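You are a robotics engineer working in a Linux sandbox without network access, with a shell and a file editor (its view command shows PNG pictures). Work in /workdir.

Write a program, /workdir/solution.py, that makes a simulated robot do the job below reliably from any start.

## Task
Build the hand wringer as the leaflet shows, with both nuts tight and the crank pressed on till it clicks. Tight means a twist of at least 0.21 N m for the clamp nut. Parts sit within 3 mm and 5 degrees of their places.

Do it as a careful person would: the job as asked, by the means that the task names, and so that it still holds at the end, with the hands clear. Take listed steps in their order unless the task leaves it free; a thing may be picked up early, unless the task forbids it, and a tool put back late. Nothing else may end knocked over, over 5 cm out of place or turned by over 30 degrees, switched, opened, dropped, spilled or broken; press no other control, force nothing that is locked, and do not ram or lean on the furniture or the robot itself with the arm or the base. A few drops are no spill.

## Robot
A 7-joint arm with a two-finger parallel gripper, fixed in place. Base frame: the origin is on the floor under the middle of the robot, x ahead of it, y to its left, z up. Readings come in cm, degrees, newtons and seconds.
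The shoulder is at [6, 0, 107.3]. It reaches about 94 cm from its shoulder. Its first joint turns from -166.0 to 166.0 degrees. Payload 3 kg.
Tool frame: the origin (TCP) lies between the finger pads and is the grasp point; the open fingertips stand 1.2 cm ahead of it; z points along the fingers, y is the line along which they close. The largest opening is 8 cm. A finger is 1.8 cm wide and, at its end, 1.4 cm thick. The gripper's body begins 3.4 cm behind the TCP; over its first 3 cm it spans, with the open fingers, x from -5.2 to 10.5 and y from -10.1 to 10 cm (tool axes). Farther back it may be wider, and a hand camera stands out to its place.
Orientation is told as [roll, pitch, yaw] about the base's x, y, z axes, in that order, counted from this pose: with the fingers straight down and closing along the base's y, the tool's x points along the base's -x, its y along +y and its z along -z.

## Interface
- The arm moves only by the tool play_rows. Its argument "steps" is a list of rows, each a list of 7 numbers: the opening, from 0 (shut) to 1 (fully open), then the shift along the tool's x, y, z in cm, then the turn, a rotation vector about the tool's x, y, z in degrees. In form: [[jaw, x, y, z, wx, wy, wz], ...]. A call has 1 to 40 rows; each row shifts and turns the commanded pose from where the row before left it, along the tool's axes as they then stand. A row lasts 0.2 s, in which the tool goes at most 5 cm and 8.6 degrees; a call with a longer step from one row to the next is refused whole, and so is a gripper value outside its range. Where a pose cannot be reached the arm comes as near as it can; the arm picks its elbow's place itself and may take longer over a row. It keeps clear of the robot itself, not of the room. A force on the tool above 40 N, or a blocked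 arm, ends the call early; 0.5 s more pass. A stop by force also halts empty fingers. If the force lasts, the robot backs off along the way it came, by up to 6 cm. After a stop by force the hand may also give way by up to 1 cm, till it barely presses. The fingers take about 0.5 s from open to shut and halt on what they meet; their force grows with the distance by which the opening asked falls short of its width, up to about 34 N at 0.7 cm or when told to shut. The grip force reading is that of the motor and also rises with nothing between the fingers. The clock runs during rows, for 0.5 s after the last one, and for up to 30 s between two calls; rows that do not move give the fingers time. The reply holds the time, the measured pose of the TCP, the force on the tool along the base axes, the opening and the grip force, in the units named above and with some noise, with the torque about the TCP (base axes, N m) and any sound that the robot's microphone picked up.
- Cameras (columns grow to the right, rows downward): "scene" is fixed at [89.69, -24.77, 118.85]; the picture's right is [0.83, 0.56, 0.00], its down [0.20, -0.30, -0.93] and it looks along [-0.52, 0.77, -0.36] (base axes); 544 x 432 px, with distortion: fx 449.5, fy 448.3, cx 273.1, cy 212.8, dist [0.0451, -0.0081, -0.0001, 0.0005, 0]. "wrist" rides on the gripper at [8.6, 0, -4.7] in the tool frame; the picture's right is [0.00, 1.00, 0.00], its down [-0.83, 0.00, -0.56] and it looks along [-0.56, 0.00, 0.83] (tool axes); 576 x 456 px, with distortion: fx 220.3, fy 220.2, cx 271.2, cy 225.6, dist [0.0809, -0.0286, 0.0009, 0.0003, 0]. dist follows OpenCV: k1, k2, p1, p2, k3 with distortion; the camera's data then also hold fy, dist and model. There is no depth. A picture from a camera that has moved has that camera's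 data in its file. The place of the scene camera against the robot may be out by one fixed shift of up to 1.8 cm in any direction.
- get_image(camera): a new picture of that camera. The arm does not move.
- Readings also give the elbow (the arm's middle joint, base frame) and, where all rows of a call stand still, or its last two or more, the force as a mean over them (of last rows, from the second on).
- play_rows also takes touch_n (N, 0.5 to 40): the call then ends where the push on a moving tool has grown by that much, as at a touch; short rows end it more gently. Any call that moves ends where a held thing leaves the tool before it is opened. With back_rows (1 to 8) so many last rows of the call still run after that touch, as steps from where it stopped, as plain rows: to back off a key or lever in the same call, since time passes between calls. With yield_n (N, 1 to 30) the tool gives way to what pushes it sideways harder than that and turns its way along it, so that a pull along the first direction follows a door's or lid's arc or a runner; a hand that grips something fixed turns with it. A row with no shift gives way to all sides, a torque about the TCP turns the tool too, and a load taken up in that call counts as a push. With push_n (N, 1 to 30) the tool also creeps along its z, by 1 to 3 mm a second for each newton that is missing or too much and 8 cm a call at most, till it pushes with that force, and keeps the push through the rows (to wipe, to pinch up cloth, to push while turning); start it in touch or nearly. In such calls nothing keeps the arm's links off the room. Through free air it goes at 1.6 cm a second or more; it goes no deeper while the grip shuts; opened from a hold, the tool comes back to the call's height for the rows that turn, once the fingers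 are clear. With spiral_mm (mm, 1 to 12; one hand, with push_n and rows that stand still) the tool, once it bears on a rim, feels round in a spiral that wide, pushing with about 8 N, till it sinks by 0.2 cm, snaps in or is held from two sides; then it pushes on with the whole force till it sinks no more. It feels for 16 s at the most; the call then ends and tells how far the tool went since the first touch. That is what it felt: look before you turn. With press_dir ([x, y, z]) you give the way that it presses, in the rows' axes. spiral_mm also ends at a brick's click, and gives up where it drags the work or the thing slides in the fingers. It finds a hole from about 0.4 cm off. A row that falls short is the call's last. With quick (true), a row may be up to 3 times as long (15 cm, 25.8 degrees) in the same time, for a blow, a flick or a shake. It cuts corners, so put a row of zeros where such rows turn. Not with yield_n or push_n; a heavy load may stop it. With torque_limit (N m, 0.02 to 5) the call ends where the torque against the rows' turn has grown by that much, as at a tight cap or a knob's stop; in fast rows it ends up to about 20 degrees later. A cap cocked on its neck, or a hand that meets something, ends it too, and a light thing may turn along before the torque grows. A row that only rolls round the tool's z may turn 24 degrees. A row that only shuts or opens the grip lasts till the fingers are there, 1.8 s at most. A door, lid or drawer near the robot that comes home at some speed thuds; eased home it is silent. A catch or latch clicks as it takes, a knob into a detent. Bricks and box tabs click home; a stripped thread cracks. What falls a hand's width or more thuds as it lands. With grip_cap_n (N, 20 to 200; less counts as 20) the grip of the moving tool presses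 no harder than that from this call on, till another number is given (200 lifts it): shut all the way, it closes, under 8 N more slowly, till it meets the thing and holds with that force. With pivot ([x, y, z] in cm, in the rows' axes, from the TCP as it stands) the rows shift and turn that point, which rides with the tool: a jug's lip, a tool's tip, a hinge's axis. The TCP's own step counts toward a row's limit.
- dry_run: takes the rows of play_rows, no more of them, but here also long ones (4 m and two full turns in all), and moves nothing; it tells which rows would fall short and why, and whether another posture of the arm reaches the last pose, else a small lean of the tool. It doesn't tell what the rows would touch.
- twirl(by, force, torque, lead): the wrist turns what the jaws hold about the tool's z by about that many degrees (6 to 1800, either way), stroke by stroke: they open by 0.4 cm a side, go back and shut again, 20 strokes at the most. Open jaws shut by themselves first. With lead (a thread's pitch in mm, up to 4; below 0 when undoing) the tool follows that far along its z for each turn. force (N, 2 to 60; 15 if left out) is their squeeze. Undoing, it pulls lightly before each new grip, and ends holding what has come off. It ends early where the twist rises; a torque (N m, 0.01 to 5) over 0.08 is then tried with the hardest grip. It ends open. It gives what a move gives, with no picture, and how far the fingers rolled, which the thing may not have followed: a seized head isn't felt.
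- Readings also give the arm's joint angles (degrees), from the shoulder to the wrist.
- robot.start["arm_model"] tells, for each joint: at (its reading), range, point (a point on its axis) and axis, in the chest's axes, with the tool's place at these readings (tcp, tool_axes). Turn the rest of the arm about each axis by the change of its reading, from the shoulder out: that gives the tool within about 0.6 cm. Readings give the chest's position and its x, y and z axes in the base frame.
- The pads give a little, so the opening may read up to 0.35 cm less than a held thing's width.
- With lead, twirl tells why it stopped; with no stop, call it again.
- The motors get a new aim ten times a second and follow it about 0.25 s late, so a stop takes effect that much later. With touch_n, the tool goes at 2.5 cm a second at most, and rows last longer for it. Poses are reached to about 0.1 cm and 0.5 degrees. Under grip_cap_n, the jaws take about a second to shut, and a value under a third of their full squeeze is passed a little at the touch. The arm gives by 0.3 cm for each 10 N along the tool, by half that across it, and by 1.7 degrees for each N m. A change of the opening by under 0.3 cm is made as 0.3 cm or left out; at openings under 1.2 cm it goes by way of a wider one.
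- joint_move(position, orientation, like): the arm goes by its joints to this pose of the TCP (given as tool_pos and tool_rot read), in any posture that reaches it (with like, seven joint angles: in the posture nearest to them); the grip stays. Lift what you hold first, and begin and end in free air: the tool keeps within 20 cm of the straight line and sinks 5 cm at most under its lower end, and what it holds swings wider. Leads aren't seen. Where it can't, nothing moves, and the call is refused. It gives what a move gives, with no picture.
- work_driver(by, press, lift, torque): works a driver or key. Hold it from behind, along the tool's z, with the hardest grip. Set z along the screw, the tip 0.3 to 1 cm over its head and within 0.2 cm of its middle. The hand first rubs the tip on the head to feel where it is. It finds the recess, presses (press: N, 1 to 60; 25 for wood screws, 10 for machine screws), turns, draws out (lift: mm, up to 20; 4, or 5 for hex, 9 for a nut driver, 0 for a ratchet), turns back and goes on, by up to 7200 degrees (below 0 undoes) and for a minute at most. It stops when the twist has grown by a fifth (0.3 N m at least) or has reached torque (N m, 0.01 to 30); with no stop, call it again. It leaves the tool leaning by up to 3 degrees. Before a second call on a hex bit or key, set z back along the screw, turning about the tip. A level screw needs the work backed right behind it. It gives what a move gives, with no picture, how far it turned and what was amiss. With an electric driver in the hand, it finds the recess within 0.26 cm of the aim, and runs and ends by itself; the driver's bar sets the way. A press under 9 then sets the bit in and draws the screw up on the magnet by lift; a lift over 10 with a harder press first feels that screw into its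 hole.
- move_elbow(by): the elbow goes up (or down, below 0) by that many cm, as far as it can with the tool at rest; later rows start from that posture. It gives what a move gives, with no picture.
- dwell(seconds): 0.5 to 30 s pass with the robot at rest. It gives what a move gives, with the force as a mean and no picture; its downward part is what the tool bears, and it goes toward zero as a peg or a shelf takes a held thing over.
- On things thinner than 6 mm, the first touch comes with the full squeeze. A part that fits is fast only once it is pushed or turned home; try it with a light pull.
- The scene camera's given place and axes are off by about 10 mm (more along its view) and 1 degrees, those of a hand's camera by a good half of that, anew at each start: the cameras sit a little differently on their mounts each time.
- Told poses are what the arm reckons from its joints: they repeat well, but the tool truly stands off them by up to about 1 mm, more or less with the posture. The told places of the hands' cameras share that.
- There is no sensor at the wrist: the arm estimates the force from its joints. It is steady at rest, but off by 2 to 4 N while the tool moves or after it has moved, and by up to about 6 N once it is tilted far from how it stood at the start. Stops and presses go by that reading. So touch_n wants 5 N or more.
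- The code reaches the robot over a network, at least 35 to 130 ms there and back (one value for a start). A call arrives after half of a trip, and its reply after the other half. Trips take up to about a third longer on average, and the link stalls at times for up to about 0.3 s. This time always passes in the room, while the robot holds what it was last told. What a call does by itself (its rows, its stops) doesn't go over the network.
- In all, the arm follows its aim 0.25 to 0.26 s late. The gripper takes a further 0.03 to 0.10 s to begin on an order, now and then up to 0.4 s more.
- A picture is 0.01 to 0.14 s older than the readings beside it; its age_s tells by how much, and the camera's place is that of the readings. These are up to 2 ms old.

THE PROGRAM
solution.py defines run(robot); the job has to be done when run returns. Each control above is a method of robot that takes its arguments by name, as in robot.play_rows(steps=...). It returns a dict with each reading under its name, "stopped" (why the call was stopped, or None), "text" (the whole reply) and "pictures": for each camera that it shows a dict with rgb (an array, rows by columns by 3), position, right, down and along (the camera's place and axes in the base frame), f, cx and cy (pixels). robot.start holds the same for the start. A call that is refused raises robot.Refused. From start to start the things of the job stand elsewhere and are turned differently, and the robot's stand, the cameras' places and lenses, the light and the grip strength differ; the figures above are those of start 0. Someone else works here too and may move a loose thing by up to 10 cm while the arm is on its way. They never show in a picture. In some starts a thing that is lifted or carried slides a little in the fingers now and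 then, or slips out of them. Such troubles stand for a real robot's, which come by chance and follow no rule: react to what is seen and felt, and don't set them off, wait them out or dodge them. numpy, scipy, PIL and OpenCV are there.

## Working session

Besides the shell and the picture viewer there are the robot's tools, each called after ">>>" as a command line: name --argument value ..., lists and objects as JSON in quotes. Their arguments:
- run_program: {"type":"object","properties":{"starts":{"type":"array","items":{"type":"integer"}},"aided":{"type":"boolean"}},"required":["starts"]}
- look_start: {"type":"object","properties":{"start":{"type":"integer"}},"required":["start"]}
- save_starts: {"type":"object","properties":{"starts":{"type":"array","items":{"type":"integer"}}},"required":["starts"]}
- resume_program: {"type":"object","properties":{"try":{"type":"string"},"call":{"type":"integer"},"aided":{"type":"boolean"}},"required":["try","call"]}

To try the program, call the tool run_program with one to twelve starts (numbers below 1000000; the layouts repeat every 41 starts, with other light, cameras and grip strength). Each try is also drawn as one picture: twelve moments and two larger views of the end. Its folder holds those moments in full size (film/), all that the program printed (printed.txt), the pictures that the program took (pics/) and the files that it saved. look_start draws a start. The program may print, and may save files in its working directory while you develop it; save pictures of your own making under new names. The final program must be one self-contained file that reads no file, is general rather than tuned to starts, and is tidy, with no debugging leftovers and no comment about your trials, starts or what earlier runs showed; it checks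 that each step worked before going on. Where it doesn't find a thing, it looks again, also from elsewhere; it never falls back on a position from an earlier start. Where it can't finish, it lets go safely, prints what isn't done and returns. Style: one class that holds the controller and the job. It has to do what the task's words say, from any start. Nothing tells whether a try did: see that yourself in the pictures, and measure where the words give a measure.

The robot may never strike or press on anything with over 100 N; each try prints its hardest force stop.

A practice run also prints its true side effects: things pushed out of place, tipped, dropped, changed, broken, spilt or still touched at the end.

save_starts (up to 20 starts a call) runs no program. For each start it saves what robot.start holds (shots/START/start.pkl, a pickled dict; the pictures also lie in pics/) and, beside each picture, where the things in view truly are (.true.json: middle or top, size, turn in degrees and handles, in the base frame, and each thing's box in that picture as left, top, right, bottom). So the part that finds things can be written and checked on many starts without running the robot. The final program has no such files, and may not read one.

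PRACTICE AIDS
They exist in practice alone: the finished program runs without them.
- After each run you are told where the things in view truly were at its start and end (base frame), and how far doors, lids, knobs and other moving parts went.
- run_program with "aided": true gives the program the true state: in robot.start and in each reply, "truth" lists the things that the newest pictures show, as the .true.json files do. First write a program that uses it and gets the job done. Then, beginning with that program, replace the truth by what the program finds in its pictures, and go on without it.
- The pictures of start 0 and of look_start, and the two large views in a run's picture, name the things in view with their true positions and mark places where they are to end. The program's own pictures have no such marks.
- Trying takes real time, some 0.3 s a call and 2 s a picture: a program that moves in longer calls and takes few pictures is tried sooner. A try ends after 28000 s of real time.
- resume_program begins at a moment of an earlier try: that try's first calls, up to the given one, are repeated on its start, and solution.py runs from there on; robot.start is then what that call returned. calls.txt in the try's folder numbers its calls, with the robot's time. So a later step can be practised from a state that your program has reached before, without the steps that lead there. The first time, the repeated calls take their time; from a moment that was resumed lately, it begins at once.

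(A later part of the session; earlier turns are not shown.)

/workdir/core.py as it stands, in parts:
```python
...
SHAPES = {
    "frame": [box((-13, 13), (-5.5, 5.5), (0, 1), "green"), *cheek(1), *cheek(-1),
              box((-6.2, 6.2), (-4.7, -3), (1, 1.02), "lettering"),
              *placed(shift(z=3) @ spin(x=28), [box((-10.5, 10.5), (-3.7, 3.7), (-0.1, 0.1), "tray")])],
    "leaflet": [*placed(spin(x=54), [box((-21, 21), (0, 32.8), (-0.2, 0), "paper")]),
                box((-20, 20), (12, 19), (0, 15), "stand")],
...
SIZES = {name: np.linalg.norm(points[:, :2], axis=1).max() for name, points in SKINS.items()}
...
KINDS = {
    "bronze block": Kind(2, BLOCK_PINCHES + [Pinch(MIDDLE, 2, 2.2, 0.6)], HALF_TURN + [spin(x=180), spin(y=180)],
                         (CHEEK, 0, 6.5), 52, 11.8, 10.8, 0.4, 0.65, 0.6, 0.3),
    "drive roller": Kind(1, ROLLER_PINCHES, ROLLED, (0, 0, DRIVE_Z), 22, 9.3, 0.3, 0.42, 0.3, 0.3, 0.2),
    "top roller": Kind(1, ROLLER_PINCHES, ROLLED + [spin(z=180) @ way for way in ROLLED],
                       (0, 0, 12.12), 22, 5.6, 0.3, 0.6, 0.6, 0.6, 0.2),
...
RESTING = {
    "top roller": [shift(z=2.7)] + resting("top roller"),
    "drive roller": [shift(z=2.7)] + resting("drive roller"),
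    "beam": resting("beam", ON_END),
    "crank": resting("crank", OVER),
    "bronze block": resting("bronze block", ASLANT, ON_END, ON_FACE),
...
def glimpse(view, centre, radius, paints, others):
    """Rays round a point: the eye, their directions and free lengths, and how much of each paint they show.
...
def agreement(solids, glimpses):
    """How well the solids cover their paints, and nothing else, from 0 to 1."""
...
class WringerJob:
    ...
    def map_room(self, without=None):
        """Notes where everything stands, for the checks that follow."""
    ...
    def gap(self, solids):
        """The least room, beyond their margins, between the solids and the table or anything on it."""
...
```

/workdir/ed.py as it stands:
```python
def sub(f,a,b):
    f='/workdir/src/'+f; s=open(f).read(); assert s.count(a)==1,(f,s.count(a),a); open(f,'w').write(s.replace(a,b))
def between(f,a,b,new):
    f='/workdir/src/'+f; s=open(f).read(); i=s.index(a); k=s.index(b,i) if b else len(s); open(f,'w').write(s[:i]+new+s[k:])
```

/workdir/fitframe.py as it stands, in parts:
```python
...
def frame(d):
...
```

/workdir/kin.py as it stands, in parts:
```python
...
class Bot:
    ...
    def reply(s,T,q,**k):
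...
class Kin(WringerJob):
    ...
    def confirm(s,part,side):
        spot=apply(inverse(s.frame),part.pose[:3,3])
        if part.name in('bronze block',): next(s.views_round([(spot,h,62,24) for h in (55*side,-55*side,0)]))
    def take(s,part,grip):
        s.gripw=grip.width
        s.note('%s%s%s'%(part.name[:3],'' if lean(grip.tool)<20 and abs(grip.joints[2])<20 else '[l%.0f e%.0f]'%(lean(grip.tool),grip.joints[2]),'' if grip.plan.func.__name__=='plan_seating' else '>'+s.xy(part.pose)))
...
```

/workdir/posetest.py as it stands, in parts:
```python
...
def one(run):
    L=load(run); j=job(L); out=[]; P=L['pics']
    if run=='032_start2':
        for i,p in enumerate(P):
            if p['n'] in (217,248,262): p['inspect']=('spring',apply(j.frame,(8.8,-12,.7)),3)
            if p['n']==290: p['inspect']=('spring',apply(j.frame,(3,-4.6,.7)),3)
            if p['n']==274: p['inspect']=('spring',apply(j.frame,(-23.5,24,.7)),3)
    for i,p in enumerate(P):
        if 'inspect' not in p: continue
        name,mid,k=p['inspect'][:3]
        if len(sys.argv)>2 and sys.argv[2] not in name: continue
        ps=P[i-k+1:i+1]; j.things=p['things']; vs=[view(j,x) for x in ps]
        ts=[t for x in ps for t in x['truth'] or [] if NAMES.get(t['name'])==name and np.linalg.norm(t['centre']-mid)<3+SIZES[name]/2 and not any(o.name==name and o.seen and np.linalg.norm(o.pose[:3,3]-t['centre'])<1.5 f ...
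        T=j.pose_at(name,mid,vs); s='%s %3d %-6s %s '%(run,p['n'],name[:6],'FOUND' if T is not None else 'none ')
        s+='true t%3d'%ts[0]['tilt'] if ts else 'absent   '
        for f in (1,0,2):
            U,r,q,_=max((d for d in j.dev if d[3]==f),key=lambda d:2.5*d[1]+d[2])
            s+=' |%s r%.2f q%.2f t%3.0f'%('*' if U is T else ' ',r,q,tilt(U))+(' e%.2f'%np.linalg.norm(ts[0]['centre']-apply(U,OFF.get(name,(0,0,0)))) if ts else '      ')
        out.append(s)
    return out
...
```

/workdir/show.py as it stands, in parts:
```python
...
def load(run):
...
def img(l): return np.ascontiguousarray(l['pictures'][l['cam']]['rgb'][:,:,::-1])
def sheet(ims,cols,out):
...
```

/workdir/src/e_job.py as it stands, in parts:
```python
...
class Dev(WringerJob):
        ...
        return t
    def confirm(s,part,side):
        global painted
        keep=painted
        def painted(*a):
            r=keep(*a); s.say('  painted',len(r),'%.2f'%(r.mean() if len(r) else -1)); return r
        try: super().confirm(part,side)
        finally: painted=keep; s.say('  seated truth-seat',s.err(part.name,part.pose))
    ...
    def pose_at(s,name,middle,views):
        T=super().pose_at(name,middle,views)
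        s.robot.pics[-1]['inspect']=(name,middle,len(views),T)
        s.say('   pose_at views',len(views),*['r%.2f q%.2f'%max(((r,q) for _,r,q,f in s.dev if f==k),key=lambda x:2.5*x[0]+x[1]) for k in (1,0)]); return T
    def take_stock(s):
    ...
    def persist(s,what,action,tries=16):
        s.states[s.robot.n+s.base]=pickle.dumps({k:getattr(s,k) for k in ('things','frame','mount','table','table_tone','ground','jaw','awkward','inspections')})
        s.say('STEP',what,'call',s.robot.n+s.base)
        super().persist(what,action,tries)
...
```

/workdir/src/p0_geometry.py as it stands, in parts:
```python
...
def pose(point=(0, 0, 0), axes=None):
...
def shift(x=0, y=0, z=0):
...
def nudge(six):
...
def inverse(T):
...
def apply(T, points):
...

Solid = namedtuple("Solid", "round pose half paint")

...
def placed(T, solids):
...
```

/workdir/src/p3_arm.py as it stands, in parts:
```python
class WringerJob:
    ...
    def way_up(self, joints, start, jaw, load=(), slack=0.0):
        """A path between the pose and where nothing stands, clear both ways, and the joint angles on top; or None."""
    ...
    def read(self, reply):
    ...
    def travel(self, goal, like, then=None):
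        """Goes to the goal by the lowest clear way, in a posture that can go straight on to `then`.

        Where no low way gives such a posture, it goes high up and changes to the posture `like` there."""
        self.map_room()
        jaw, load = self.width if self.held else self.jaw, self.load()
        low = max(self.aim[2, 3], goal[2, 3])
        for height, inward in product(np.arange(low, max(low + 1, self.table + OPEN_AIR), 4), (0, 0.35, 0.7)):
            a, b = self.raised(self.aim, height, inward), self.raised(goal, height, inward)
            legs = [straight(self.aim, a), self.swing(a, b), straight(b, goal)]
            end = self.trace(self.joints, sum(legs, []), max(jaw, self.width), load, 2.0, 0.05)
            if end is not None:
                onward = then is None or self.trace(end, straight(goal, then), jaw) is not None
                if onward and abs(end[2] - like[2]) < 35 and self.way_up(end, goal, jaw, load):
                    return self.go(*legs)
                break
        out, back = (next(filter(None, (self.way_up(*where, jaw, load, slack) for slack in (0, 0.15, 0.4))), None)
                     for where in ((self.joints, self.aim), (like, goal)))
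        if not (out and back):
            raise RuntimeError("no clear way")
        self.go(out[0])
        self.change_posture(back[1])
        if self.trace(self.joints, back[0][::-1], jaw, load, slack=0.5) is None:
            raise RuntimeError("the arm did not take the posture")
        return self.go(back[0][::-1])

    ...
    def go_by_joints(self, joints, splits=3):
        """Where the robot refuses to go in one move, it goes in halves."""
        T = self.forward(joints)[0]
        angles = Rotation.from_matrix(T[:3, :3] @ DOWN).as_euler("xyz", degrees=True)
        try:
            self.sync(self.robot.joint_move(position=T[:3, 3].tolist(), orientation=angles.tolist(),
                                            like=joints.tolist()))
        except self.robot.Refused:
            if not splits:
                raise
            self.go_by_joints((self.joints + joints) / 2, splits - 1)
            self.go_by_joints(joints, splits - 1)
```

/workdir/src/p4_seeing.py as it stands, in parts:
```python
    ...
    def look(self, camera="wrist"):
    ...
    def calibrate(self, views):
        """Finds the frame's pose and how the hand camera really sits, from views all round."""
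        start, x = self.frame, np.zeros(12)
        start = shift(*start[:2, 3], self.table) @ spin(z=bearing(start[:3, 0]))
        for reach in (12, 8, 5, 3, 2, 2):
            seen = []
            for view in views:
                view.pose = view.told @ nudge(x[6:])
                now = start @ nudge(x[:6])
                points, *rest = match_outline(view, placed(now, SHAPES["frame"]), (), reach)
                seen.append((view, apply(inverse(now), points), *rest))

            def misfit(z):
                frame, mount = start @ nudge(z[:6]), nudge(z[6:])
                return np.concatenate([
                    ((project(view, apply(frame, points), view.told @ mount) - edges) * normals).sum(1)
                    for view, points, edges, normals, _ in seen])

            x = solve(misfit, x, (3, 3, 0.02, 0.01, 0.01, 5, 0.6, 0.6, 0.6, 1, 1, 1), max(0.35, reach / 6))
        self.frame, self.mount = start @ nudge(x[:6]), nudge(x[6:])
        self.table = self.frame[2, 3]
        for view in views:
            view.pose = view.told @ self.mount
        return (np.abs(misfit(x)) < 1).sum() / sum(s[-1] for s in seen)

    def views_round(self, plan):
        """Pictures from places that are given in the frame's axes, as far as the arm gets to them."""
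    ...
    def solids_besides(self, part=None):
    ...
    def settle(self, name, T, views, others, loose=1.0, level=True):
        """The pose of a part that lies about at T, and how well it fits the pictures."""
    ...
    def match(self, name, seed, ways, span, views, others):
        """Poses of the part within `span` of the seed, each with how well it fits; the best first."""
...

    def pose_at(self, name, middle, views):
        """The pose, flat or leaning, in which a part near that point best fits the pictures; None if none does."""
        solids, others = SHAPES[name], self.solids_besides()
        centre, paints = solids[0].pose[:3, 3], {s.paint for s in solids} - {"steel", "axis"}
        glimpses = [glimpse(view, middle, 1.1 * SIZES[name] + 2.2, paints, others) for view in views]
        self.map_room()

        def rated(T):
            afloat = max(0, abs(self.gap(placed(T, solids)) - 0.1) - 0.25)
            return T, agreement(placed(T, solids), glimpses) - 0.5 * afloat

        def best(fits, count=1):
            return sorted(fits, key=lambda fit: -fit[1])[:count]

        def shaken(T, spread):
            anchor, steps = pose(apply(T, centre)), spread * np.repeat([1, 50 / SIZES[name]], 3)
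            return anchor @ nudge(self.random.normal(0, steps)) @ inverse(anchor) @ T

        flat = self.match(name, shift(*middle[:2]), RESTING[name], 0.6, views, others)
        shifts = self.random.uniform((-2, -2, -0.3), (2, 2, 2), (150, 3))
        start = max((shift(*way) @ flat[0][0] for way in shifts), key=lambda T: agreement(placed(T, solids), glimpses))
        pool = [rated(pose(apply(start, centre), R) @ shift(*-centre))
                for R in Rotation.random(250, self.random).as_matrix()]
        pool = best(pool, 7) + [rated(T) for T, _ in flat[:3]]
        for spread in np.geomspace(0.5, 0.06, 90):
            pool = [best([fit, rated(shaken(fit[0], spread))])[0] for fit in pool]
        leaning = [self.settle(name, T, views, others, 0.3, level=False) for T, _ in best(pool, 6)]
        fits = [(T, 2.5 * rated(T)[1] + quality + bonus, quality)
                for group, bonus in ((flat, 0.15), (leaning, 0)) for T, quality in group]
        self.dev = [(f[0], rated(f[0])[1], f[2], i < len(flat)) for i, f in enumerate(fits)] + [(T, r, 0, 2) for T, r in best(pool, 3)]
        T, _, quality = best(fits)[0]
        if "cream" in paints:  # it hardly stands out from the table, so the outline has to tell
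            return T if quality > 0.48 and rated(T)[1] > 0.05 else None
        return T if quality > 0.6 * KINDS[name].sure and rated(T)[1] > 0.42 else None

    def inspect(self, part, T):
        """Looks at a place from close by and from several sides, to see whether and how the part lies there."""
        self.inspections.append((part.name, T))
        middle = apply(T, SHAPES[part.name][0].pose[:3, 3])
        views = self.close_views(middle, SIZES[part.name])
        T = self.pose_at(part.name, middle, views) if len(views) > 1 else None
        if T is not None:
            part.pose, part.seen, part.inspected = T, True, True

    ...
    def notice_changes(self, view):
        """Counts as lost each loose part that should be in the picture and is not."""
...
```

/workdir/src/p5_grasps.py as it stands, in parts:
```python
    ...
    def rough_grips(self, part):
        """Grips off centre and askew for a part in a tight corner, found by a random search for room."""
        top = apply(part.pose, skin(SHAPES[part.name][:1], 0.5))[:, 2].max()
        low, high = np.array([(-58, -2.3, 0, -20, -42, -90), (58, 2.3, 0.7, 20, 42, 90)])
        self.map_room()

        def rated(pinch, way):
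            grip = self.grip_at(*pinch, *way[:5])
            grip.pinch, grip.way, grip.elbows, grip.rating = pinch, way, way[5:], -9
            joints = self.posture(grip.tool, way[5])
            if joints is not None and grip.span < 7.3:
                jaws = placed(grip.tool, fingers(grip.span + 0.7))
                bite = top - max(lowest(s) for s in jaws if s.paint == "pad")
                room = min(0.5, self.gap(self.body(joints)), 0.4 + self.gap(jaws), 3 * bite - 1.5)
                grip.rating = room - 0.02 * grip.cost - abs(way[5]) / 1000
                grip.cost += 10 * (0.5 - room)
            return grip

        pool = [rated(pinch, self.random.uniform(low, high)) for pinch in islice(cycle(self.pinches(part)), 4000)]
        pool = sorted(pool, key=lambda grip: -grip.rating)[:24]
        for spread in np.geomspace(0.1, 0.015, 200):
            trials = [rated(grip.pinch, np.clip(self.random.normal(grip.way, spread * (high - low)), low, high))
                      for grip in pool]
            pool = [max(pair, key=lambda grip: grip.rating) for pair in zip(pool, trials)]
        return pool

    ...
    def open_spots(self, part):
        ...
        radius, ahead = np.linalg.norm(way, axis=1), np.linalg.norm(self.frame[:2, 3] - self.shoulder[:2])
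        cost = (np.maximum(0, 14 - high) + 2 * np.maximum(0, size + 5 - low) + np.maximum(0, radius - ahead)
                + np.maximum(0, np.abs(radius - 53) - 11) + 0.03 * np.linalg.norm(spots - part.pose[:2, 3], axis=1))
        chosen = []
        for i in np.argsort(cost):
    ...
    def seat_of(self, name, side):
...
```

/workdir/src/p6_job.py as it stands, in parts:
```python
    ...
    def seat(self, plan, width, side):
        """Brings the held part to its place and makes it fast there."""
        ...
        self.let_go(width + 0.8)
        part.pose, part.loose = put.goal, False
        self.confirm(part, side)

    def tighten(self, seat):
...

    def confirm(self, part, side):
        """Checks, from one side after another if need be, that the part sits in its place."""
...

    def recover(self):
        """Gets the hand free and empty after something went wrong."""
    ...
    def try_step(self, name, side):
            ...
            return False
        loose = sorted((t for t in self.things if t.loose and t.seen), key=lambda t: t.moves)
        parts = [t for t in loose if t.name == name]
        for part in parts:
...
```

>>> run_program --starts '[15,20]' --aided true

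```text
start 15: the program ran to its end; ended at 1392 s after 673 calls; force stops 0; side effects: wr press0 on the floor; wr bush0 was dropped, not set down; wr upper was dropped, not set down; wr lower was dropped, not set down; wr bush1 was dropped, not set down; picture: runs/034_start15/film.png
truly, at the start (base frame, cm): drive roller middle [27.0, 45.1, 76.7], turned -144.0 degrees; top roller middle [21.3, 42.0, 76.7], turned -144.0 degrees; bronze block middle [6.4, 57.6, 75.1], turned 3.0 degrees; pressure block middle [23.6, 80.3, 75.4], turned -74.0 degrees; pressure spring middle [51.7, 20.6, 75.2], turned 53.0 degrees; bronze block middle [49.3, 37.0, 75.1], turned 141.0 degrees; pressure block middle [64.6, 39.0, 75.4], turned -31.0 degrees; pressure spring middle [52.8, 58.6, 75.2], turned -5.0 degrees; wringer beam middle [6.7, 74.8, 74.6], turned 57.0 degrees; clamp nut middle [54.7, 27.2, 74.8], turned -126.0 degrees; clamp nut middle [46.5, 30.4, 74.8], turned -90.0 degrees; wringer crank middle [30.4, 71.7, 75.0], turned 25.0 degrees
truly, at the end (base frame, cm): drive roller middle [39.5, 52.4, 82.4], turned -135.0 degrees; top roller middle [38.9, 53.1, 86.2], turned -135.0 degrees; bronze block middle [31.1, 60.8, 80.5], turned 136.0 degrees; pressure block middle [-50.4, 3.3, 0.9], turned -46.0 degrees; pressure spring middle [51.7, 20.6, 75.2], turned 53.0 degrees; bronze block middle [46.6, 45.2, 80.5], turned -45.0 degrees; pressure block middle [46.7, 45.3, 88.3], turned -45.0 degrees; pressure spring middle [52.8, 58.6, 75.2], turned -5.0 degrees; wringer beam middle [6.7, 74.8, 74.6], turned 57.0 degrees; clamp nut middle [54.7, 27.2, 74.8], turned -126.0 degrees; clamp nut middle [46.5, 30.4, 74.8], turned -90.0 degrees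; wringer crank middle [10.5, 63.2, 75.0], turned -135.0 degrees
pressure block: not found
pressure block: not found
pressure block: not found
pressure block: not found
Stopped: gave up on the pressure block. Not fitted: pressure block, spring, spring, beam, nut, nut, crank.

start 20: the program ran to its end; ended at 1071 s after 439 calls; force stops 0; side effects: wr bush1 was dropped, not set down; wr lower was dropped, not set down; wr upper was dropped, not set down; wr bush0 was dropped, not set down; picture: runs/034_start20/film.png
truly, at the start (base frame, cm): drive roller middle [16.8, 43.8, 76.7], turned -135.0 degrees; top roller middle [11.7, 39.9, 76.7], turned -135.0 degrees; bronze block middle [17.3, 78.7, 75.1], turned -47.0 degrees; pressure block middle [34.5, 55.1, 75.4], turned 50.0 degrees; pressure spring middle [37.1, 58.3, 75.2], turned 47.0 degrees; bronze block middle [2.9, 40.9, 75.1], turned 37.0 degrees; pressure block middle [25.4, 65.0, 75.4], turned 115.0 degrees; pressure spring middle [51.0, 29.3, 75.2], turned -46.0 degrees; wringer beam middle [-2.5, 60.7, 74.6], turned -89.0 degrees; clamp nut middle [40.0, 36.8, 74.8], turned -1.0 degrees; clamp nut middle [47.7, 32.5, 74.8], turned 91.0 degrees; wringer crank middle [20.1, 72.1, 75.0], turned 59.0 degrees
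truly, at the end (base frame, cm): drive roller middle [24.2, 53.7, 82.4], turned -135.0 degrees; top roller middle [25.0, 69.8, 75.9], turned -160.0 degrees; bronze block middle [32.6, 45.2, 80.5], turned -45.0 degrees; pressure block middle [34.5, 55.1, 75.4], turned 50.0 degrees; pressure spring middle [37.1, 58.3, 75.2], turned 47.0 degrees; bronze block middle [17.0, 60.9, 80.5], turned 135.0 degrees; pressure block middle [-25.1, 76.3, 74.9], turned 86.0 degrees; pressure spring middle [51.0, 29.3, 75.2], turned -46.0 degrees; wringer beam middle [-2.6, 60.7, 74.6], turned -89.0 degrees; clamp nut middle [40.0, 36.8, 74.8], turned -1.0 degrees; clamp nut middle [47.7, 32.5, 74.8], turned 91.0 degrees; wringer crank middle [3.1, 75.9, 75.0], turned 72.0 degrees
top roller: not found
top roller: not found
top roller: not found
top roller: not found
Stopped: gave up on the top roller. Not fitted: top roller, pressure block, pressure block, spring, spring, be
```

```bash
cd /workdir; for s in 15 20; do grep -v '^  #' runs/034_start$s/log.txt | grep -E 'DROPPING|inspect|pose_at|->|take|^[a-z]' | grep -v 'dev drop' | cut -c1-130 | head -64; echo; done
```

```text
[13 23] take crank [-23.4   5.6   1. ] lean 7 w 2.2 jaw 4.2 q3 0 plan_setting_down cpu 43
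[32 93] take bronze block [18.7 -3.9  1.1] lean 14 w 1.9 jaw 3.9 q3 -6 plan_seating cpu 45
[40 110] DROPPING bronze block at [18.4 -9.1 21.9]
[47 123] inspect bronze block [18.4 -8.1  1.1] tilt 0
[53 138]    pose_at views 3 r0.83 q0.86 r0.84 q0.93
[53 138]    -> True [18.4  -8.16  1.07] tilt 0 truth-est [0.04 0.02 0.03] tilt0
[53 138] take bronze block [18.4 -8.2  1.1] lean 0 w 1.9 jaw 3.9 q3 -0 plan_seating cpu 51
[76 191] take bronze block [-26.2 -19.7   1.1] lean 0 w 1.9 jaw 3.9 q3 -0 plan_seating cpu 52
[83 205] DROPPING bronze block at [-26.1 -19.7  26.2]
[90 218] inspect bronze block [-26.2 -19.8   1.1] tilt 0
[98 242]    pose_at views 3 r0.77 q0.90 r0.78 q0.93
[98 242]    -> True [-26.2  -19.7    1.08] tilt 0 truth-est [0.03 0.01 0.02] tilt0
[98 242] take bronze block [-26.2 -19.7   1.1] lean 0 w 1.9 jaw 3.9 q3 -0 plan_seating cpu 58
[118 290] take drive roller [ -3.6 -14.    2.7] lean 0 w 3.8 jaw 5.8 q3 -0 plan_seating cpu 59
[127 307] DROPPING drive roller at [ -5.4 -13.6  22.4]
[134 321] inspect drive roller [ -3.8 -14.3   2.7] tilt 0
[140 335]    pose_at views 3 r0.13 q0.56 r0.16 q0.47
[140 335]    -> True [ -3.75 -14.32   2.67] tilt 0 truth-est [-0.04  0.09  0.03] tilt90
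[140 335] take drive roller [ -3.8 -14.3   2.7] lean 0 w 3.8 jaw 4.5 q3 -0 plan_seating cpu 72
[159 395] take top roller [ -4.6 -20.2   2.7] lean 0 w 3.8 jaw 5.8 q3 -0 plan_seating cpu 74
[168 414] DROPPING top roller at [-3.1 -8.9 22.4]
[199 481] inspect top roller [ 1.8 -8.   2.7] tilt 0
[205 500]    pose_at views 3 r-0.38 q0.23 r0.50 q0.67
[205 500]    -> True [-2.17 -8.96  6.72] tilt 72 truth-est [0.25 1.09 0.88] tilt124
top roller: no way to take it
[233 576] inspect top roller [ 1.7 -8.   2.7] tilt 0
[239 596]    pose_at views 3 r-0.40 q0.23 r0.56 q0.70
[239 596]    -> True [-2.09 -8.68  6.93] tilt 40 truth-est [0.17 0.8  0.68] tilt124
[239 596] take top roller [-2.1 -8.7  6.9] lean 17 w 3.8 jaw 5.8 q3 3 plan_seating cpu 122
top roller: the part does not go in
[440 920] inspect top roller [ 13.4 -18.1   1.9] tilt 0
[446 934]    pose_at views 3 r0.79 q0.90 r0.79 q0.89
[446 934]    -> True [ 13.34 -18.02   1.85] tilt 0 truth-est [ 0.01 -0.03  0.05] tilt90
[446 934] take top roller [ 13.3 -18.    1.9] lean 0 w 3.8 jaw 5.8 q3 -0 plan_seating cpu 132
[464 983] take pressure block [28.1  8.2  0.9] lean 0 w 1.9 jaw 3.9 q3 -0 plan_seating cpu 134
[471 997] DROPPING pressure block at [25.9  7.5 22.2]
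[478 1010] inspect pressure block [27.6  8.1  0.9] tilt 0
[484 1027]    pose_at views 3 r0.83 q0.89 r0.82 q0.95
[484 1027]    -> True [27.58  8.12  0.87] tilt 0 truth-est [ 0.04 -0.    0.04] tilt0
[484 1027] take pressure block [27.6  8.1  0.9] lean 0 w 1.9 jaw 3.9 q3 -0 plan_seating cpu 143
[502 1068] take pressure block [-30.    8.4   0.9] lean 21 w 1.9 jaw 3.9 q3 0 plan_seating cpu 144
[509 1082] DROPPING pressure block at [-25.7   1.3  31.4]
[516 1098] inspect pressure block [-27.5   3.1   0.9] tilt 90
[522 1112]    pose_at views 3 r0.68 q0.32 r0.86 q0.94
[522 1112]    -> True [-27.07   2.81   0.83] tilt 90 truth-est [ 0.   -0.02  0.07] tilt90
[522 1112] take pressure block [-27.1   2.8   0.8] lean 7 w 3.0 jaw 5.0 q3 0 plan_setting_down cpu 154
pressure block: stopped in row 4: the held thing left the tool; the commanded pose is now the measured one
pressure block: not found
pressure block: not found
pressure block: not found
pressure block: not found
pressure block: not found

[12 25] take bronze block [-23.5  12.9   1.1] lean 0 w 1.9 jaw 3.9 q3 -0 plan_seating cpu 28
[19 65] DROPPING bronze block at [-17.6   5.   35.7]
[26 78] inspect bronze block [-25.7  -7.6   1.2] tilt 39
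[34 102]    pose_at views 3 r0.83 q0.72 r0.85 q0.81
[34 102]    -> True [-25.68  -7.61   1.07] tilt 41 truth-est [-0.02  0.05  0.13] tilt39
[34 102] take bronze block [ -6.8 -24.    1.1] lean 0 w 3.0 jaw 5.0 q3 -0 plan_setting_down cpu 35
[48 138] take bronze block [24.  -8.   1.1] lean 0 w 1.9 jaw 3.9 q3 -0 plan_seating cpu 36
[55 150] DROPPING bronze block at [23.2 -7.2 22.4]
[62 163] inspect bronze block [25.6 -7.3  0.9] tilt 90
[68 179]    pose_at views 3 r0.87 q0.94 r0.87 q0.94
[68 179]    -> True [25.59 -7.37  0.9 ] tilt 90 truth-est [0.05 0.11 0.  ] tilt90
[68 179] take bronze block [-25.7  -7.6   1.1] lean 2 w 3.0 jaw 5.3 q3 7 plan_setting_down cpu 56
[83 233] take bronze block [24.   8.   1.1] lean 0 w 1.9 jaw 3.9 q3 35 plan_seating cpu 59
[116 294] take bronze block [25.6 -7.4  0.9] lean 28 w 3.0 jaw 5.0 q3 -2 plan_setting_down cpu 63
[129 325] take bronze block [24.  -8.   1.1] lean 0 w 1.9 jaw 3.9 q3 -0 plan_seating cpu 64
bronze block: the part lies otherwise than planned for
[131 329] take bronze block [24.5 -8.   1.1] lean 0 w 1.9 jaw 3.9 q3 -0 plan_seating cpu 64
[150 370] take drive roller [ -0.  -12.1   2.7] lean 0 w 3.8 jaw 5.8 q3 -0 plan_seating cpu 66
[159 388] DROPPING drive roller at [ -1.8 -11.6  22.4]
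[166 403] inspect drive roller [ -0.1 -12.5   2.7] tilt 0
[172 418]    pose_at views 3 r0.10 q0.50 r0.20 q0.57
[172 418]    -> True [  0.07 -12.61   3.09] tilt 94 truth-est [ 1.65  0.2  -0.41] tilt90
[172 418] inspect crank [-27.3  -0.2   1. ] tilt 180
[178 440]    pose_at views 3 r0.68 q0.86 r0.68 q0.86
[178 440]    -> True [-27.24  -0.19   0.98] tilt 180 truth-est [-0.02  0.08  0.02] tilt90
[178 440] take top roller [  0.  -18.5   2.7] lean 0 w 3.8 jaw 4.5 q3 -0 plan_setting_down cpu 83
drive roller: no way to take it
[199 495] inspect drive roller [ -0.1 -12.5   2.7] tilt 0
[205 509]    pose_at views 3 r0.11 q0.58 r0.22 q0.50
[205 509]    -> True [  0.02 -12.85   3.19] tilt 13 truth-est [ 1.7   0.42 -0.49] tilt90
[205 509] take drive roller [  0.  -12.8   3.2] lean 2 w 3.8 jaw 5.8 q3 1 plan_seating cpu 93
[246 599] take top roller [24.  10.   1.9] lean 0 w 3.8 jaw 5.8 q3 -0 plan_seating cpu 95
[257 622] DROPPING top roller at [ 2.5  2.6 26.4]
[264 639] inspect top roller [-11.7  12.    1.9] tilt 0
[274 665]    pose_at views 3 r0.05 q0.87 r0.05 q0.88
[274 665]    -> False [ 3.6   3.1  26.46] tilt 180 truth-est [-15.3    9.   -24.56] tilt90
top roller: not found
[302 735] inspect top roller [-11.7  12.    1.9] tilt 0
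[308 749]    pose_at views 3 r0.06 q0.89 r0.06 q0.89
[308 749]    -> False [ 3.6   3.1  26.46] tilt 180 truth-est [-15.3    9.   -24.56] tilt90
top roller: not found
[336 818] inspect top roller [-11.7  12.    1.9] tilt 0
[344 838]    pose_at views 3 r0.05 q0.88 r0.05 q0.87
[344 838]    -> False [ 3.6   3.1  26.46] tilt 180 truth-est [-15.3    9.   -24.56] tilt90
top roller: not found
[372 905] inspect top roller [-11.7  12.    1.9] tilt 0
[378 920]    pose_at views 3 r0.05 q0.89 r0.05 q0.90
[378 920]    -> False [ 3.6   3.1  26.46] tilt 180 truth-est [-15.3    9.   -24.56] tilt90
top roller: not found
[406 989] inspect top roller [-11.7  12.    1.9] tilt 0
[414 1009]    pose_at views 3 r0.05 q0.88 r0.05 q0.88
[414 1009]    -> False [ 3.6   3.1  26.46] tilt 180 truth-est [-15.3    9.   -24.56] tilt90
top roller: not found
```

```bash
cd /workdir && grep -A16 '^\[522 1112\] take' runs/034_start15/log.txt | cut -c1-330; echo; grep -h 'left the tool' runs/0[23]*/log.txt | grep '^  #' | cut -c1-420
```

```text
[522 1112] take pressure block [-27.1   2.8   0.8] lean 7 w 3.0 jaw 5.0 q3 0 plan_setting_down cpu 154
[524 1125]   fit settle 1 [ 0.01 -0.    0.   -0.   -0.    0.24] q0.88
[529 1133]   hold w 2.91 truth-est (tool) [ 0.03 -0.02 -0.13] tilt90
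  #532 play_rows {'steps': 16} t 1140.2 p [10.77, 52.76, 107.9] [0.4, -31.1, 134.7] F [2.9, 1.0, 0.3] M [-0.27, 0.46, 0.2] w 0.0 15.4 q [84, -10, -4, 135, 38, 43, -80] heard: thud stopped in row 4: the held thing left the tool; the commanded pose is now the measured one thud
pressure block: stopped in row 4: the held thing left the tool; the commanded pose is now the measured one
  #533 play_rows {'steps': 23} t 1145.4 p [8.48, 52.34, 104.01] [0.1, 16.1, 10.1] F [0.9, 1.6, 0.0] M [-0.36, 0.22, 0.05] w 0.0 14.9 q [74, 0, 9, 122, 17, 63, 64] heard: thud thud
pressure block: not found
pressure block: not found
pressure block: not found
pressure block: not found
pressure block: not found
Stopped: gave up on the pressure block. Not fitted: pressure block, spring, spring, beam, nut, nut, crank.

  #19 play_rows {'steps': 7} t 64.3 p [24.28, 25.36, 80.93] [0.1, 7.1, 120.0] F [-1.2, -2.1, 1.0] M [0.15, -0.03, 0.11] w 0.0 34.1 q [32, 2, 18, 167, -29, 15, -40] stopped in row 6: the held thing left the tool; the commanded pose is now the measured one 
  #24 joint_move {'position': [19.801350834921543, 46.667145740026015, 114.00336189125494], 'orientation': [3.8426973446298607e-05, -1.0270604262026632, 44.9511165986075], 'like': [72.95354501455628, -13.527490277206969, 0.6673902870410569, 123.5395552695754, -0.35838612400312914, 69.08553773155707, 28.779593319154515]} t 76.1 p [19.63, 49.23, 113.39] [0.8, -1.6, 50.9] F [0.1, -0.4, 0.0] M [-0.11, -0.25, -0.06] w 0.0
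  #20 play_rows {'steps': 38} t 69.0 p [40.07, 50.03, 97.62] [-0.6, 14.0, 17.2] F [0.0, 0.0, -0.2] M [0.11, 0.12, 0.05] w 0.0 25.0 q [41, 22, 14, 101, 3, 68, 36] heard: thud stopped in row 19: the held thing left the tool; the commanded pose is now the measured one thud
  #23 play_rows {'steps': 40} t 77.2 p [19.09, 44.68, 87.82] [0.2, 18.2, -134.9] F [-0.7, 0.0, -0.2] M [-0.38, -0.26, -0.19] w 0.0 28.8 q [58, 5, 12, 150, -47, 12, -111] heard: thud stopped in row 40: the held thing left the tool; the commanded pose is now the measured one thud
  #283 play_rows {'steps': 16} t 1071.6 p [33.15, 67.29, 99.6] [0.0, -0.2, 146.4] F [-1.2, 0.2, 1.1] M [-0.08, -0.43, -0.21] w 0.0 25.7 q [94, 42, -37, 77, 26, 70, -91] heard: thud, thud stopped in row 9: the held thing left the tool; the commanded pose is now the measured one thud, thud
  #207 play_rows {'steps': 27} t 447.1 p [33.87, 36.95, 96.47] [0.1, 0.1, 148.5] F [-0.3, 0.4, -0.4] M [-0.16, 0.03, -0.12] w 0.0 24.4 q [59, -6, -6, 142, -1, 43, -95] heard: thud stopped in row 17: the held thing left the tool; the commanded pose is now the measured one thud
  #65 play_rows {'steps': 7} t 157.9 p [41.83, 48.26, 81.83] [-0.1, 0.0, 43.1] F [-1.8, 0.1, 0.6] M [-0.01, -0.1, -0.02] w 0.0 27.5 q [35, 33, 18, 115, -17, 35, 22] stopped in row 7: the held thing left the tool; the commanded pose is now the measured one 
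  #82 play_rows {'steps': 7} t 196.2 p [45.27, 52.49, 80.75] [0.0, -0.1, 48.9] F [-1.0, 0.4, 0.3] M [-0.09, -0.16, -0.13] w 0.0 29.3 q [39, 41, 15, 102, -16, 39, 14] stopped in row 6: the held thing left the tool; the commanded pose is now the measured one 
  #532 play_rows {'steps': 16} t 1140.2 p [10.77, 52.76, 107.9] [0.4, -31.1, 134.7] F [2.9, 1.0, 0.3] M [-0.27, 0.46, 0.2] w 0.0 15.4 q [84, -10, -4, 135, 38, 43, -80] heard: thud stopped in row 4: the held thing left the tool; the commanded pose is now the measured one thud
```

```bash
cd /workdir && python3 - <<'E'
from show import *
L=load('034_start20'); P={p['n']:p for p in L['pics']}
i=[k for k,p in enumerate(L['pics']) if p['n']==274][0]
ims=[img(p) for p in L['pics'][i-2:i+1]]
L=load('034_start15'); i=[k for k,p in enumerate(L['pics']) if p['n']==239][0]
sheet(ims+[img(p) for p in L['pics'][i-2:i+1]],3,'/tmp/a.png')
E
```

```text
(no output)
```

View /tmp/a.png

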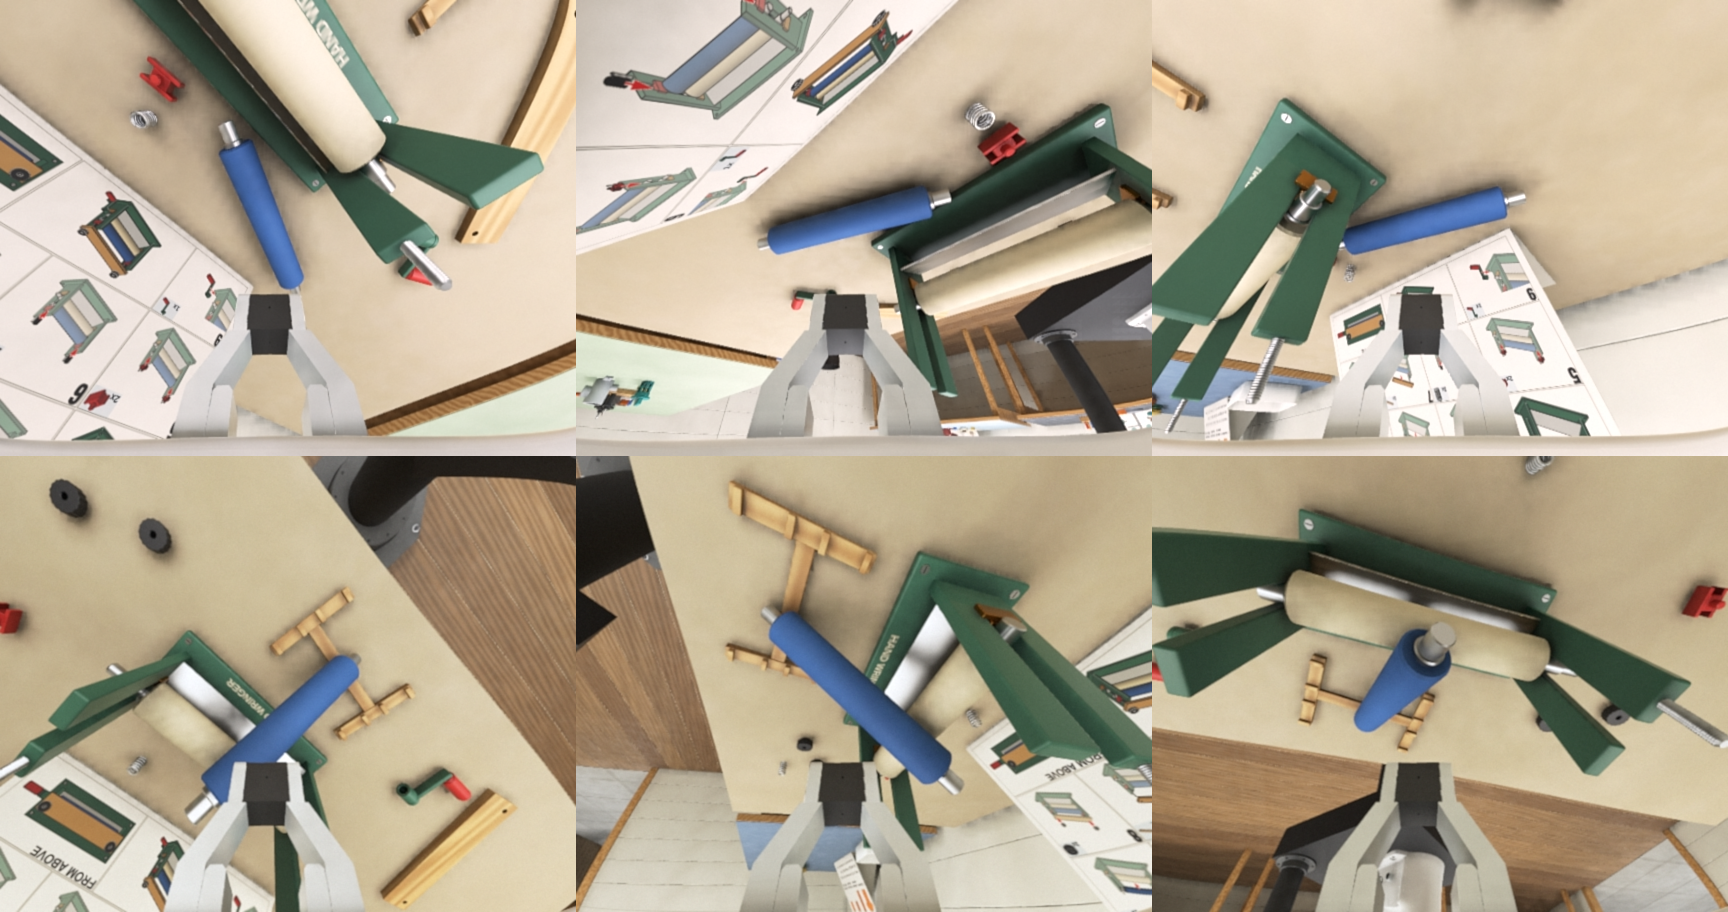

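```bash
cd /workdir; python3 - <<'E'
from ed import *
sub('p4_seeing.py','''        T = self.pose_at(part.name, middle, views) if''','''        for view in views:
            self.notice_changes(view)
        T = self.pose_at(part.name, middle, views) if''')
sub('p3_arm.py','if onward and abs(end[2] - like[2]) < 35 and self.way_up(end, goal, jaw, load):','if onward and (self.held or abs(end[2] - like[2]) < 35) and self.way_up(end, goal, jaw, load):')
sub('p4_seeing.py','''{s.paint for s in solids} - {"steel", "axis"}''','''{s.paint for s in solids} - {"cream", "axis"}''')
sub('p4_seeing.py','''        if "cream" in paints:  # it hardly stands out from the table, so the outline has to tell
            return T if quality > 0.48 and rated(T)[1] > 0.05 else None
''','')
E
./mk.sh x_lib.py x_truth.py e_job.py; sed -i "s/        if len(sys.argv)>2 and sys.argv\[2\] not in name: continue/        if len(sys.argv)>2 and sys.argv[2] not in name or run=='033_start12' and p['n']>430 and p['n']!=520: continue/" posetest.py; time python3 posetest.py 033,034 roller
```

```text
033_start12 309 drive  none  true t 90 |  r0.03 q0.60 t  0 e0.05 |  r0.03 q0.68 t 84 e0.04 |  r0.03 q0.00 t  1 e0.18
033_start12 323 drive  none  absent    |  r-0.63 q0.05 t  0       |  r-0.14 q0.02 t  5       |  r0.02 q0.00 t 47      
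033_start12 331 drive  none  absent    |  r-0.28 q0.26 t  0       |  r0.04 q0.40 t  2       |  r0.05 q0.00 t  3      
033_start12 339 drive  none  absent    |  r-0.71 q0.42 t  0       |  r0.02 q0.07 t154       |  r0.03 q0.00 t154      
033_start12 349 drive  none  absent    |  r-0.72 q0.39 t  0       |  r0.00 q0.02 t141       |  r0.02 q0.00 t  4      
033_start12 355 drive  none  absent    |  r0.00 q0.01 t  0       |  r0.01 q0.00 t 31       |  r0.02 q0.00 t 63      
033_start12 371 drive  none  absent    |  r-0.72 q0.23 t  0       |  r0.00 q0.07 t 73       |  r0.03 q0.00 t 74      
033_start12 377 drive  none  absent    |  r-0.63 q0.48 t  0       |  r0.04 q0.07 t 58       |  r0.05 q0.00 t 15      
033_start12 385 drive  none  absent    |  r-0.70 q0.18 t  0       |  r-0.08 q0.05 t140       |  r0.00 q0.00 t161      
033_start12 393 drive  none  absent    |  r-0.76 q0.06 t  0       |  r0.00 q0.03 t 37       |  r0.00 q0.00 t 77      
033_start12 426 drive  none  true t 90 |  r0.03 q0.55 t  0 e0.06 |  r0.03 q0.66 t 62 e0.09 |  r0.03 q0.00 t  2 e0.15
033_start12 520 drive  none  true t 90 |  r0.03 q0.60 t  0 e0.06 |  r0.03 q0.64 t  3 e0.13 |  r0.03 q0.00 t  2 e0.23

034_start15 140 drive  none  true t 90 |  r-0.07 q0.56 t  0 e0.10 |  r-0.01 q0.61 t  1 e0.18 |  r0.03 q0.00 t166 e0.89
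034_start15 205 top ro none  true t124 |  r-0.49 q0.23 t  0 e5.86 |  r0.20 q0.20 t125 e3.78 |  r0.28 q0.00 t  7 e4.41
034_start15 239 top ro none  true t124 |  r-0.51 q0.23 t  0 e5.88 |  r0.21 q0.20 t110 e3.33 |  r0.28 q0.00 t 20 e3.86
034_start15 446 top ro none  true t 90 |  r0.41 q0.90 t  0 e0.06 |  r0.41 q0.90 t  4 e0.08 |  r0.41 q0.00 t  1 e0.04
034_start20 172 drive  none  true t 90 |  r-0.05 q0.50 t  0 e0.10 |  r0.03 q0.57 t 58 e1.78 |  r0.05 q0.00 t  1 e0.43
034_start20 205 drive  none  true t 90 |  r-0.05 q0.58 t  0 e0.10 |  r0.02 q0.40 t 26 e4.06 |  r0.05 q0.00 t 41 e0.66
034_start20 274 top ro none  true t 90 |  r-0.32 q0.87 t  0 e0.12 |  r-0.33 q0.88 t  5 e0.14 |  r0.35 q0.00 t 10 e1.28
034_start20 308 top ro none  true t 90 |  r-0.31 q0.89 t  0 e0.11 |  r-0.31 q0.89 t  3 e0.13 |  r0.35 q0.00 t  6 e1.26
034_start20 344 top ro none  true t 90 |  r-0.32 q0.88 t  0 e0.13 |  r-0.32 q0.87 t125 e0.16 |  r0.34 q0.00 t  8 e1.24
034_start20 378 top ro none  true t 90 |  r-0.33 q0.89 t  0 e0.11 |  r-0.33 q0.89 t  4 e0.13 |  r0.33 q0.00 t  5 e1.51
034_start20 414 top ro none  true t 90 |  r-0.33 q0.88 t  0 e0.13 |  r-0.33 q0.88 t 22 e0.16 |  r0.34 q0.00 t  7 e1.22
real	1m28.651s
user	2m44.097s
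sys	0m0.734s
```

```bash
cd /workdir && python3 - <<'E'
from ed import *
between('p4_seeing.py','    def pose_at(','    def inspect(','''    def pose_at(self, name, middle, views):
        """The pose, flat or leaning, in which a part near that point best fits the pictures; None if none does."""
        solids, others, kind = SHAPES[name], self.solids_besides(), KINDS[name]
        centre, paints = solids[0].pose[:3, 3], {s.paint for s in solids} - {"steel", "axis"}
        glimpses = [glimpse(view, middle, 1.1 * SIZES[name] + 2.2, paints, others) for view in views]
        self.map_room()

        def covering(T):
            return agreement(placed(T, solids), glimpses)

        def rated(T, quality=0, bonus=0):
            share = covering(T) - 0.5 * max(0, abs(self.gap(placed(T, solids)) - 0.1) - 0.25)
            return SimpleNamespace(pose=T, share=share, quality=quality, rating=2.5 * share + quality + bonus)

        def shaken(T, spread):
            anchor, steps = pose(apply(T, centre)), spread * np.repeat([1, 50 / SIZES[name]], 3)
            return anchor @ nudge(self.random.normal(0, steps)) @ inverse(anchor) @ T

        flat = best([rated(*fit, 0.15) for fit in self.match(name, shift(*middle[:2]), RESTING[name], 0.6, views, others)], 3)
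        faint = "cream" in paints
        if flat[0].quality > max(kind.close, kind.sure) and flat[0].share > (0.05 if faint else 0.5):
            return flat[0].pose
        if faint:
            return None
        shifts = self.random.uniform((-2, -2, -0.3), (2, 2, 2), (150, 3))
        start = apply(max((shift(*way) @ flat[0].pose for way in shifts), key=covering), centre)
        pool = flat + best([rated(pose(start, R) @ shift(*-centre))
                            for R in Rotation.random(250, self.random).as_matrix()], 7)
        pool = [rated(fit.pose) for fit in pool]
        for spread in np.geomspace(0.5, 0.06, 90):
            pool = [best([fit, rated(shaken(fit.pose, spread))])[0] for fit in pool]
        fit = best(flat + [rated(*self.settle(name, fit.pose, views, others, 0.3, False)) for fit in best(pool, 6)])[0]
        return fit.pose if fit.quality > 0.6 * kind.sure and fit.share > 0.42 else None

''')
sub('p0_geometry.py','''Solid = namedtuple(''','''def best(candidates, count=1):
    return sorted(candidates, key=lambda candidate: -candidate.rating)[:count]


Solid = namedtuple(''')
sub('p5_grasps.py','pool = sorted(pool, key=lambda grip: -grip.rating)[:24]','pool = best(pool, 24)')
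sub('p5_grasps.py','pool = [max(pair, key=lambda grip: grip.rating) for pair in zip(pool, trials)]','pool = [best(pair)[0] for pair in zip(pool, trials)]')
sub('e_job.py',""",*['r%.2f q%.2f'%max(((r,q) for _,r,q,f in s.dev if f==k),key=lambda x:2.5*x[0]+x[1]) for k in (1,0)])""",")")
sub('p5_grasps.py','''        cost = (np.maximum(0, 14 - high) + 2 * np.maximum(0, size + 5 - low) + np.maximum(0, radius - ahead)
                + np.maximum(0, np.abs(radius - 53) - 11) + 0.03 * np.linalg.norm(spots - part.pose[:2, 3], axis=1))
''','''        toward_edge = (self.frame[:2, 3] - spots) @ self.frame[:2, 1]
        shortfalls = (14 - high, 2 * (size + 5 - low), radius - ahead, np.abs(radius - 53) - 11, (toward_edge - 8) / 3)
        cost = np.maximum(0, shortfalls).sum(0) + 0.03 * np.linalg.norm(spots - part.pose[:2, 3], axis=1)
''')
E
grep -n '\bbest\b' src/p*.py | grep -v 'best(' | cut -c1-150
```

```text
src/p2_pictures.py:189:    best = (drop * (1 - 0.3 * (steps[k] / reach) ** 2)).argmax(1)
src/p2_pictures.py:190:    found, at = drop[rows, best] > 0.45, k[best]
src/p4_seeing.py:91:        best, best_score = None, 0
src/p4_seeing.py:111:                best, best_score = shift(guess[0], guess[1], self.table) @ spin(z=yaw), scores.max()
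src/p4_seeing.py:112:        return best, best_score
src/p4_seeing.py:190:        best = poses[scores.argmax()]
src/p4_seeing.py:191:        return self.fit(placed(best, SHAPES["leaflet"]), best, views, (3, 3, 0.01, 0.01, 0.01, 5),
src/p4_seeing.py:192:                        (12, 8, 4), self.solids_besides())[0] @ best
src/p4_seeing.py:218:        """Poses of the part within `span` of the seed, each with how well it fits; the best first."""
src/p4_seeing.py:223:            best = scores.max(0).argmax()
src/p4_seeing.py:224:            for k in (best, (best + (12 if SIZES[name] > 9 else 6)) % 24):
src/p4_seeing.py:258:        """The pose, flat or leaning, in which a part near that point best fits the pictures; None if none does."""
src/p5_grasps.py:74:        """The best of the grips for which `plan` finds a way to set the part down, or None."""
src/p5_grasps.py:75:        best, reached = None, {}
src/p5_grasps.py:77:            if best and grip.cost > best.total - best.put.cost - 0.5:
src/p5_grasps.py:92:                    best = grip if not best or grip.total < best.total else best
src/p5_grasps.py:93:        return best
src/p5_grasps.py:101:        best = None
src/p5_grasps.py:105:            best = shift(z=rise) @ tool
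src/p5_grasps.py:106:        return best
src/p6_job.py:107:            best = min((left for _, left in tried), default=0)
src/p6_job.py:108:            return np.linalg.norm(offset) + sum(min(0.3, np.linalg.norm(offset - other)) * max(-1, 1 - 16 * (left - best))
```

```bash
cd /workdir && grep -h 'joint_move' runs/0[23]*/log.txt | grep -o "q \[.*" | cut -d']' -f2- | sed 's/[0-9.-]\+/N/g' | sort | uniq -c | cut -c1-220
python3 - <<'E'
import re
for f in ('p0_geometry.py','p4_seeing.py','p5_grasps.py'):
    f='/workdir/src/'+f; s=open(f).read(); open(f,'w').write(re.sub(r'\bbest\(','foremost(',s))
from ed import *
sub('p3_arm.py','''            self.go_by_joints(joints, splits - 1)
''','''            self.go_by_joints(joints, splits - 1)
        if self.reply["stopped"]:
            raise RuntimeError(self.reply["stopped"])
''')
sub('p6_job.py','''        part.pose, part.loose = put.goal, False
        self.confirm(part, side)
''','''        if not self.confirm(part, put.goal, side):
            raise RuntimeError("the part is not in its place")
''')
between('p6_job.py','    def confirm(','    def recover(','''    def confirm(self, part, seat, side):
        """Checks, from one side after another if need be, whether the part sits in its seat."""
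        spot, solids = apply(inverse(self.frame), seat[:3, 3]), placed(seat, SHAPES[part.name])
        part.pose, part.loose, part.seen = seat, False, True
        for view in chain([self.look()], self.views_round((spot, k * 55 * side, 62, 24) for k in (1, -1, 0))):
            alike = painted(view, solids, self.solids_besides(part))
            if len(alike) > 60 and alike.mean() > KINDS[part.name].alike:
                return True
        part.loose, part.seen = True, False
        return False

''')
sub('p6_job.py','''        loose = sorted((t for t in self.things if t.loose and t.seen), key=lambda t: t.moves)
''','''        lost = [t for t in self.things if t.name == name and not t.seen and name not in ("nut", "crank")]
        if lost and self.confirm(lost[0], self.seat_of(name, side), side):
            return True
        loose = sorted((t for t in self.things if t.loose and t.seen), key=lambda t: t.moves)
''')
sub('e_job.py','def confirm(s,part,side):','def confirm(s,part,seat,side):')
sub('e_job.py','try: super().confirm(part,side)','try: return super().confirm(part,seat,side)')
sub('e_job.py',"'awkward','inspections')","'awkward','inspections','missing')")
s=open('/workdir/kin.py').read()
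s=s.replace("    def confirm(s,part,side):\n","    def confirm(s,part,seat,side):\n        part.pose,part.loose=seat,False\n").replace("for h in (55*side,-55*side,0)]))\n","for h in (55*side,-55*side,0)]))\n        return True\n")
open('/workdir/kin.py','w').write(s)
E
./mk.sh x_lib.py x_truth.py e_job.py; python3 kin.py 2 13; (nohup python3 kin.py > kin.out 2>&1 &)
```

```text
      1  heard: thud stopped: the held thing left the tool; the commanded pose is now the measured one thud
 2 ok    38s jm9 pre>(-9,11)r72 ROUGH3.4 pre[l7 e-33]>(6,11)r68 spr[l7 e34] cra[l0 e-63]
13 ok    46s jm9 bro>(10,-8)r41 ROUGH5.0 spr[l0 e67] cra[l0 e-35]
```

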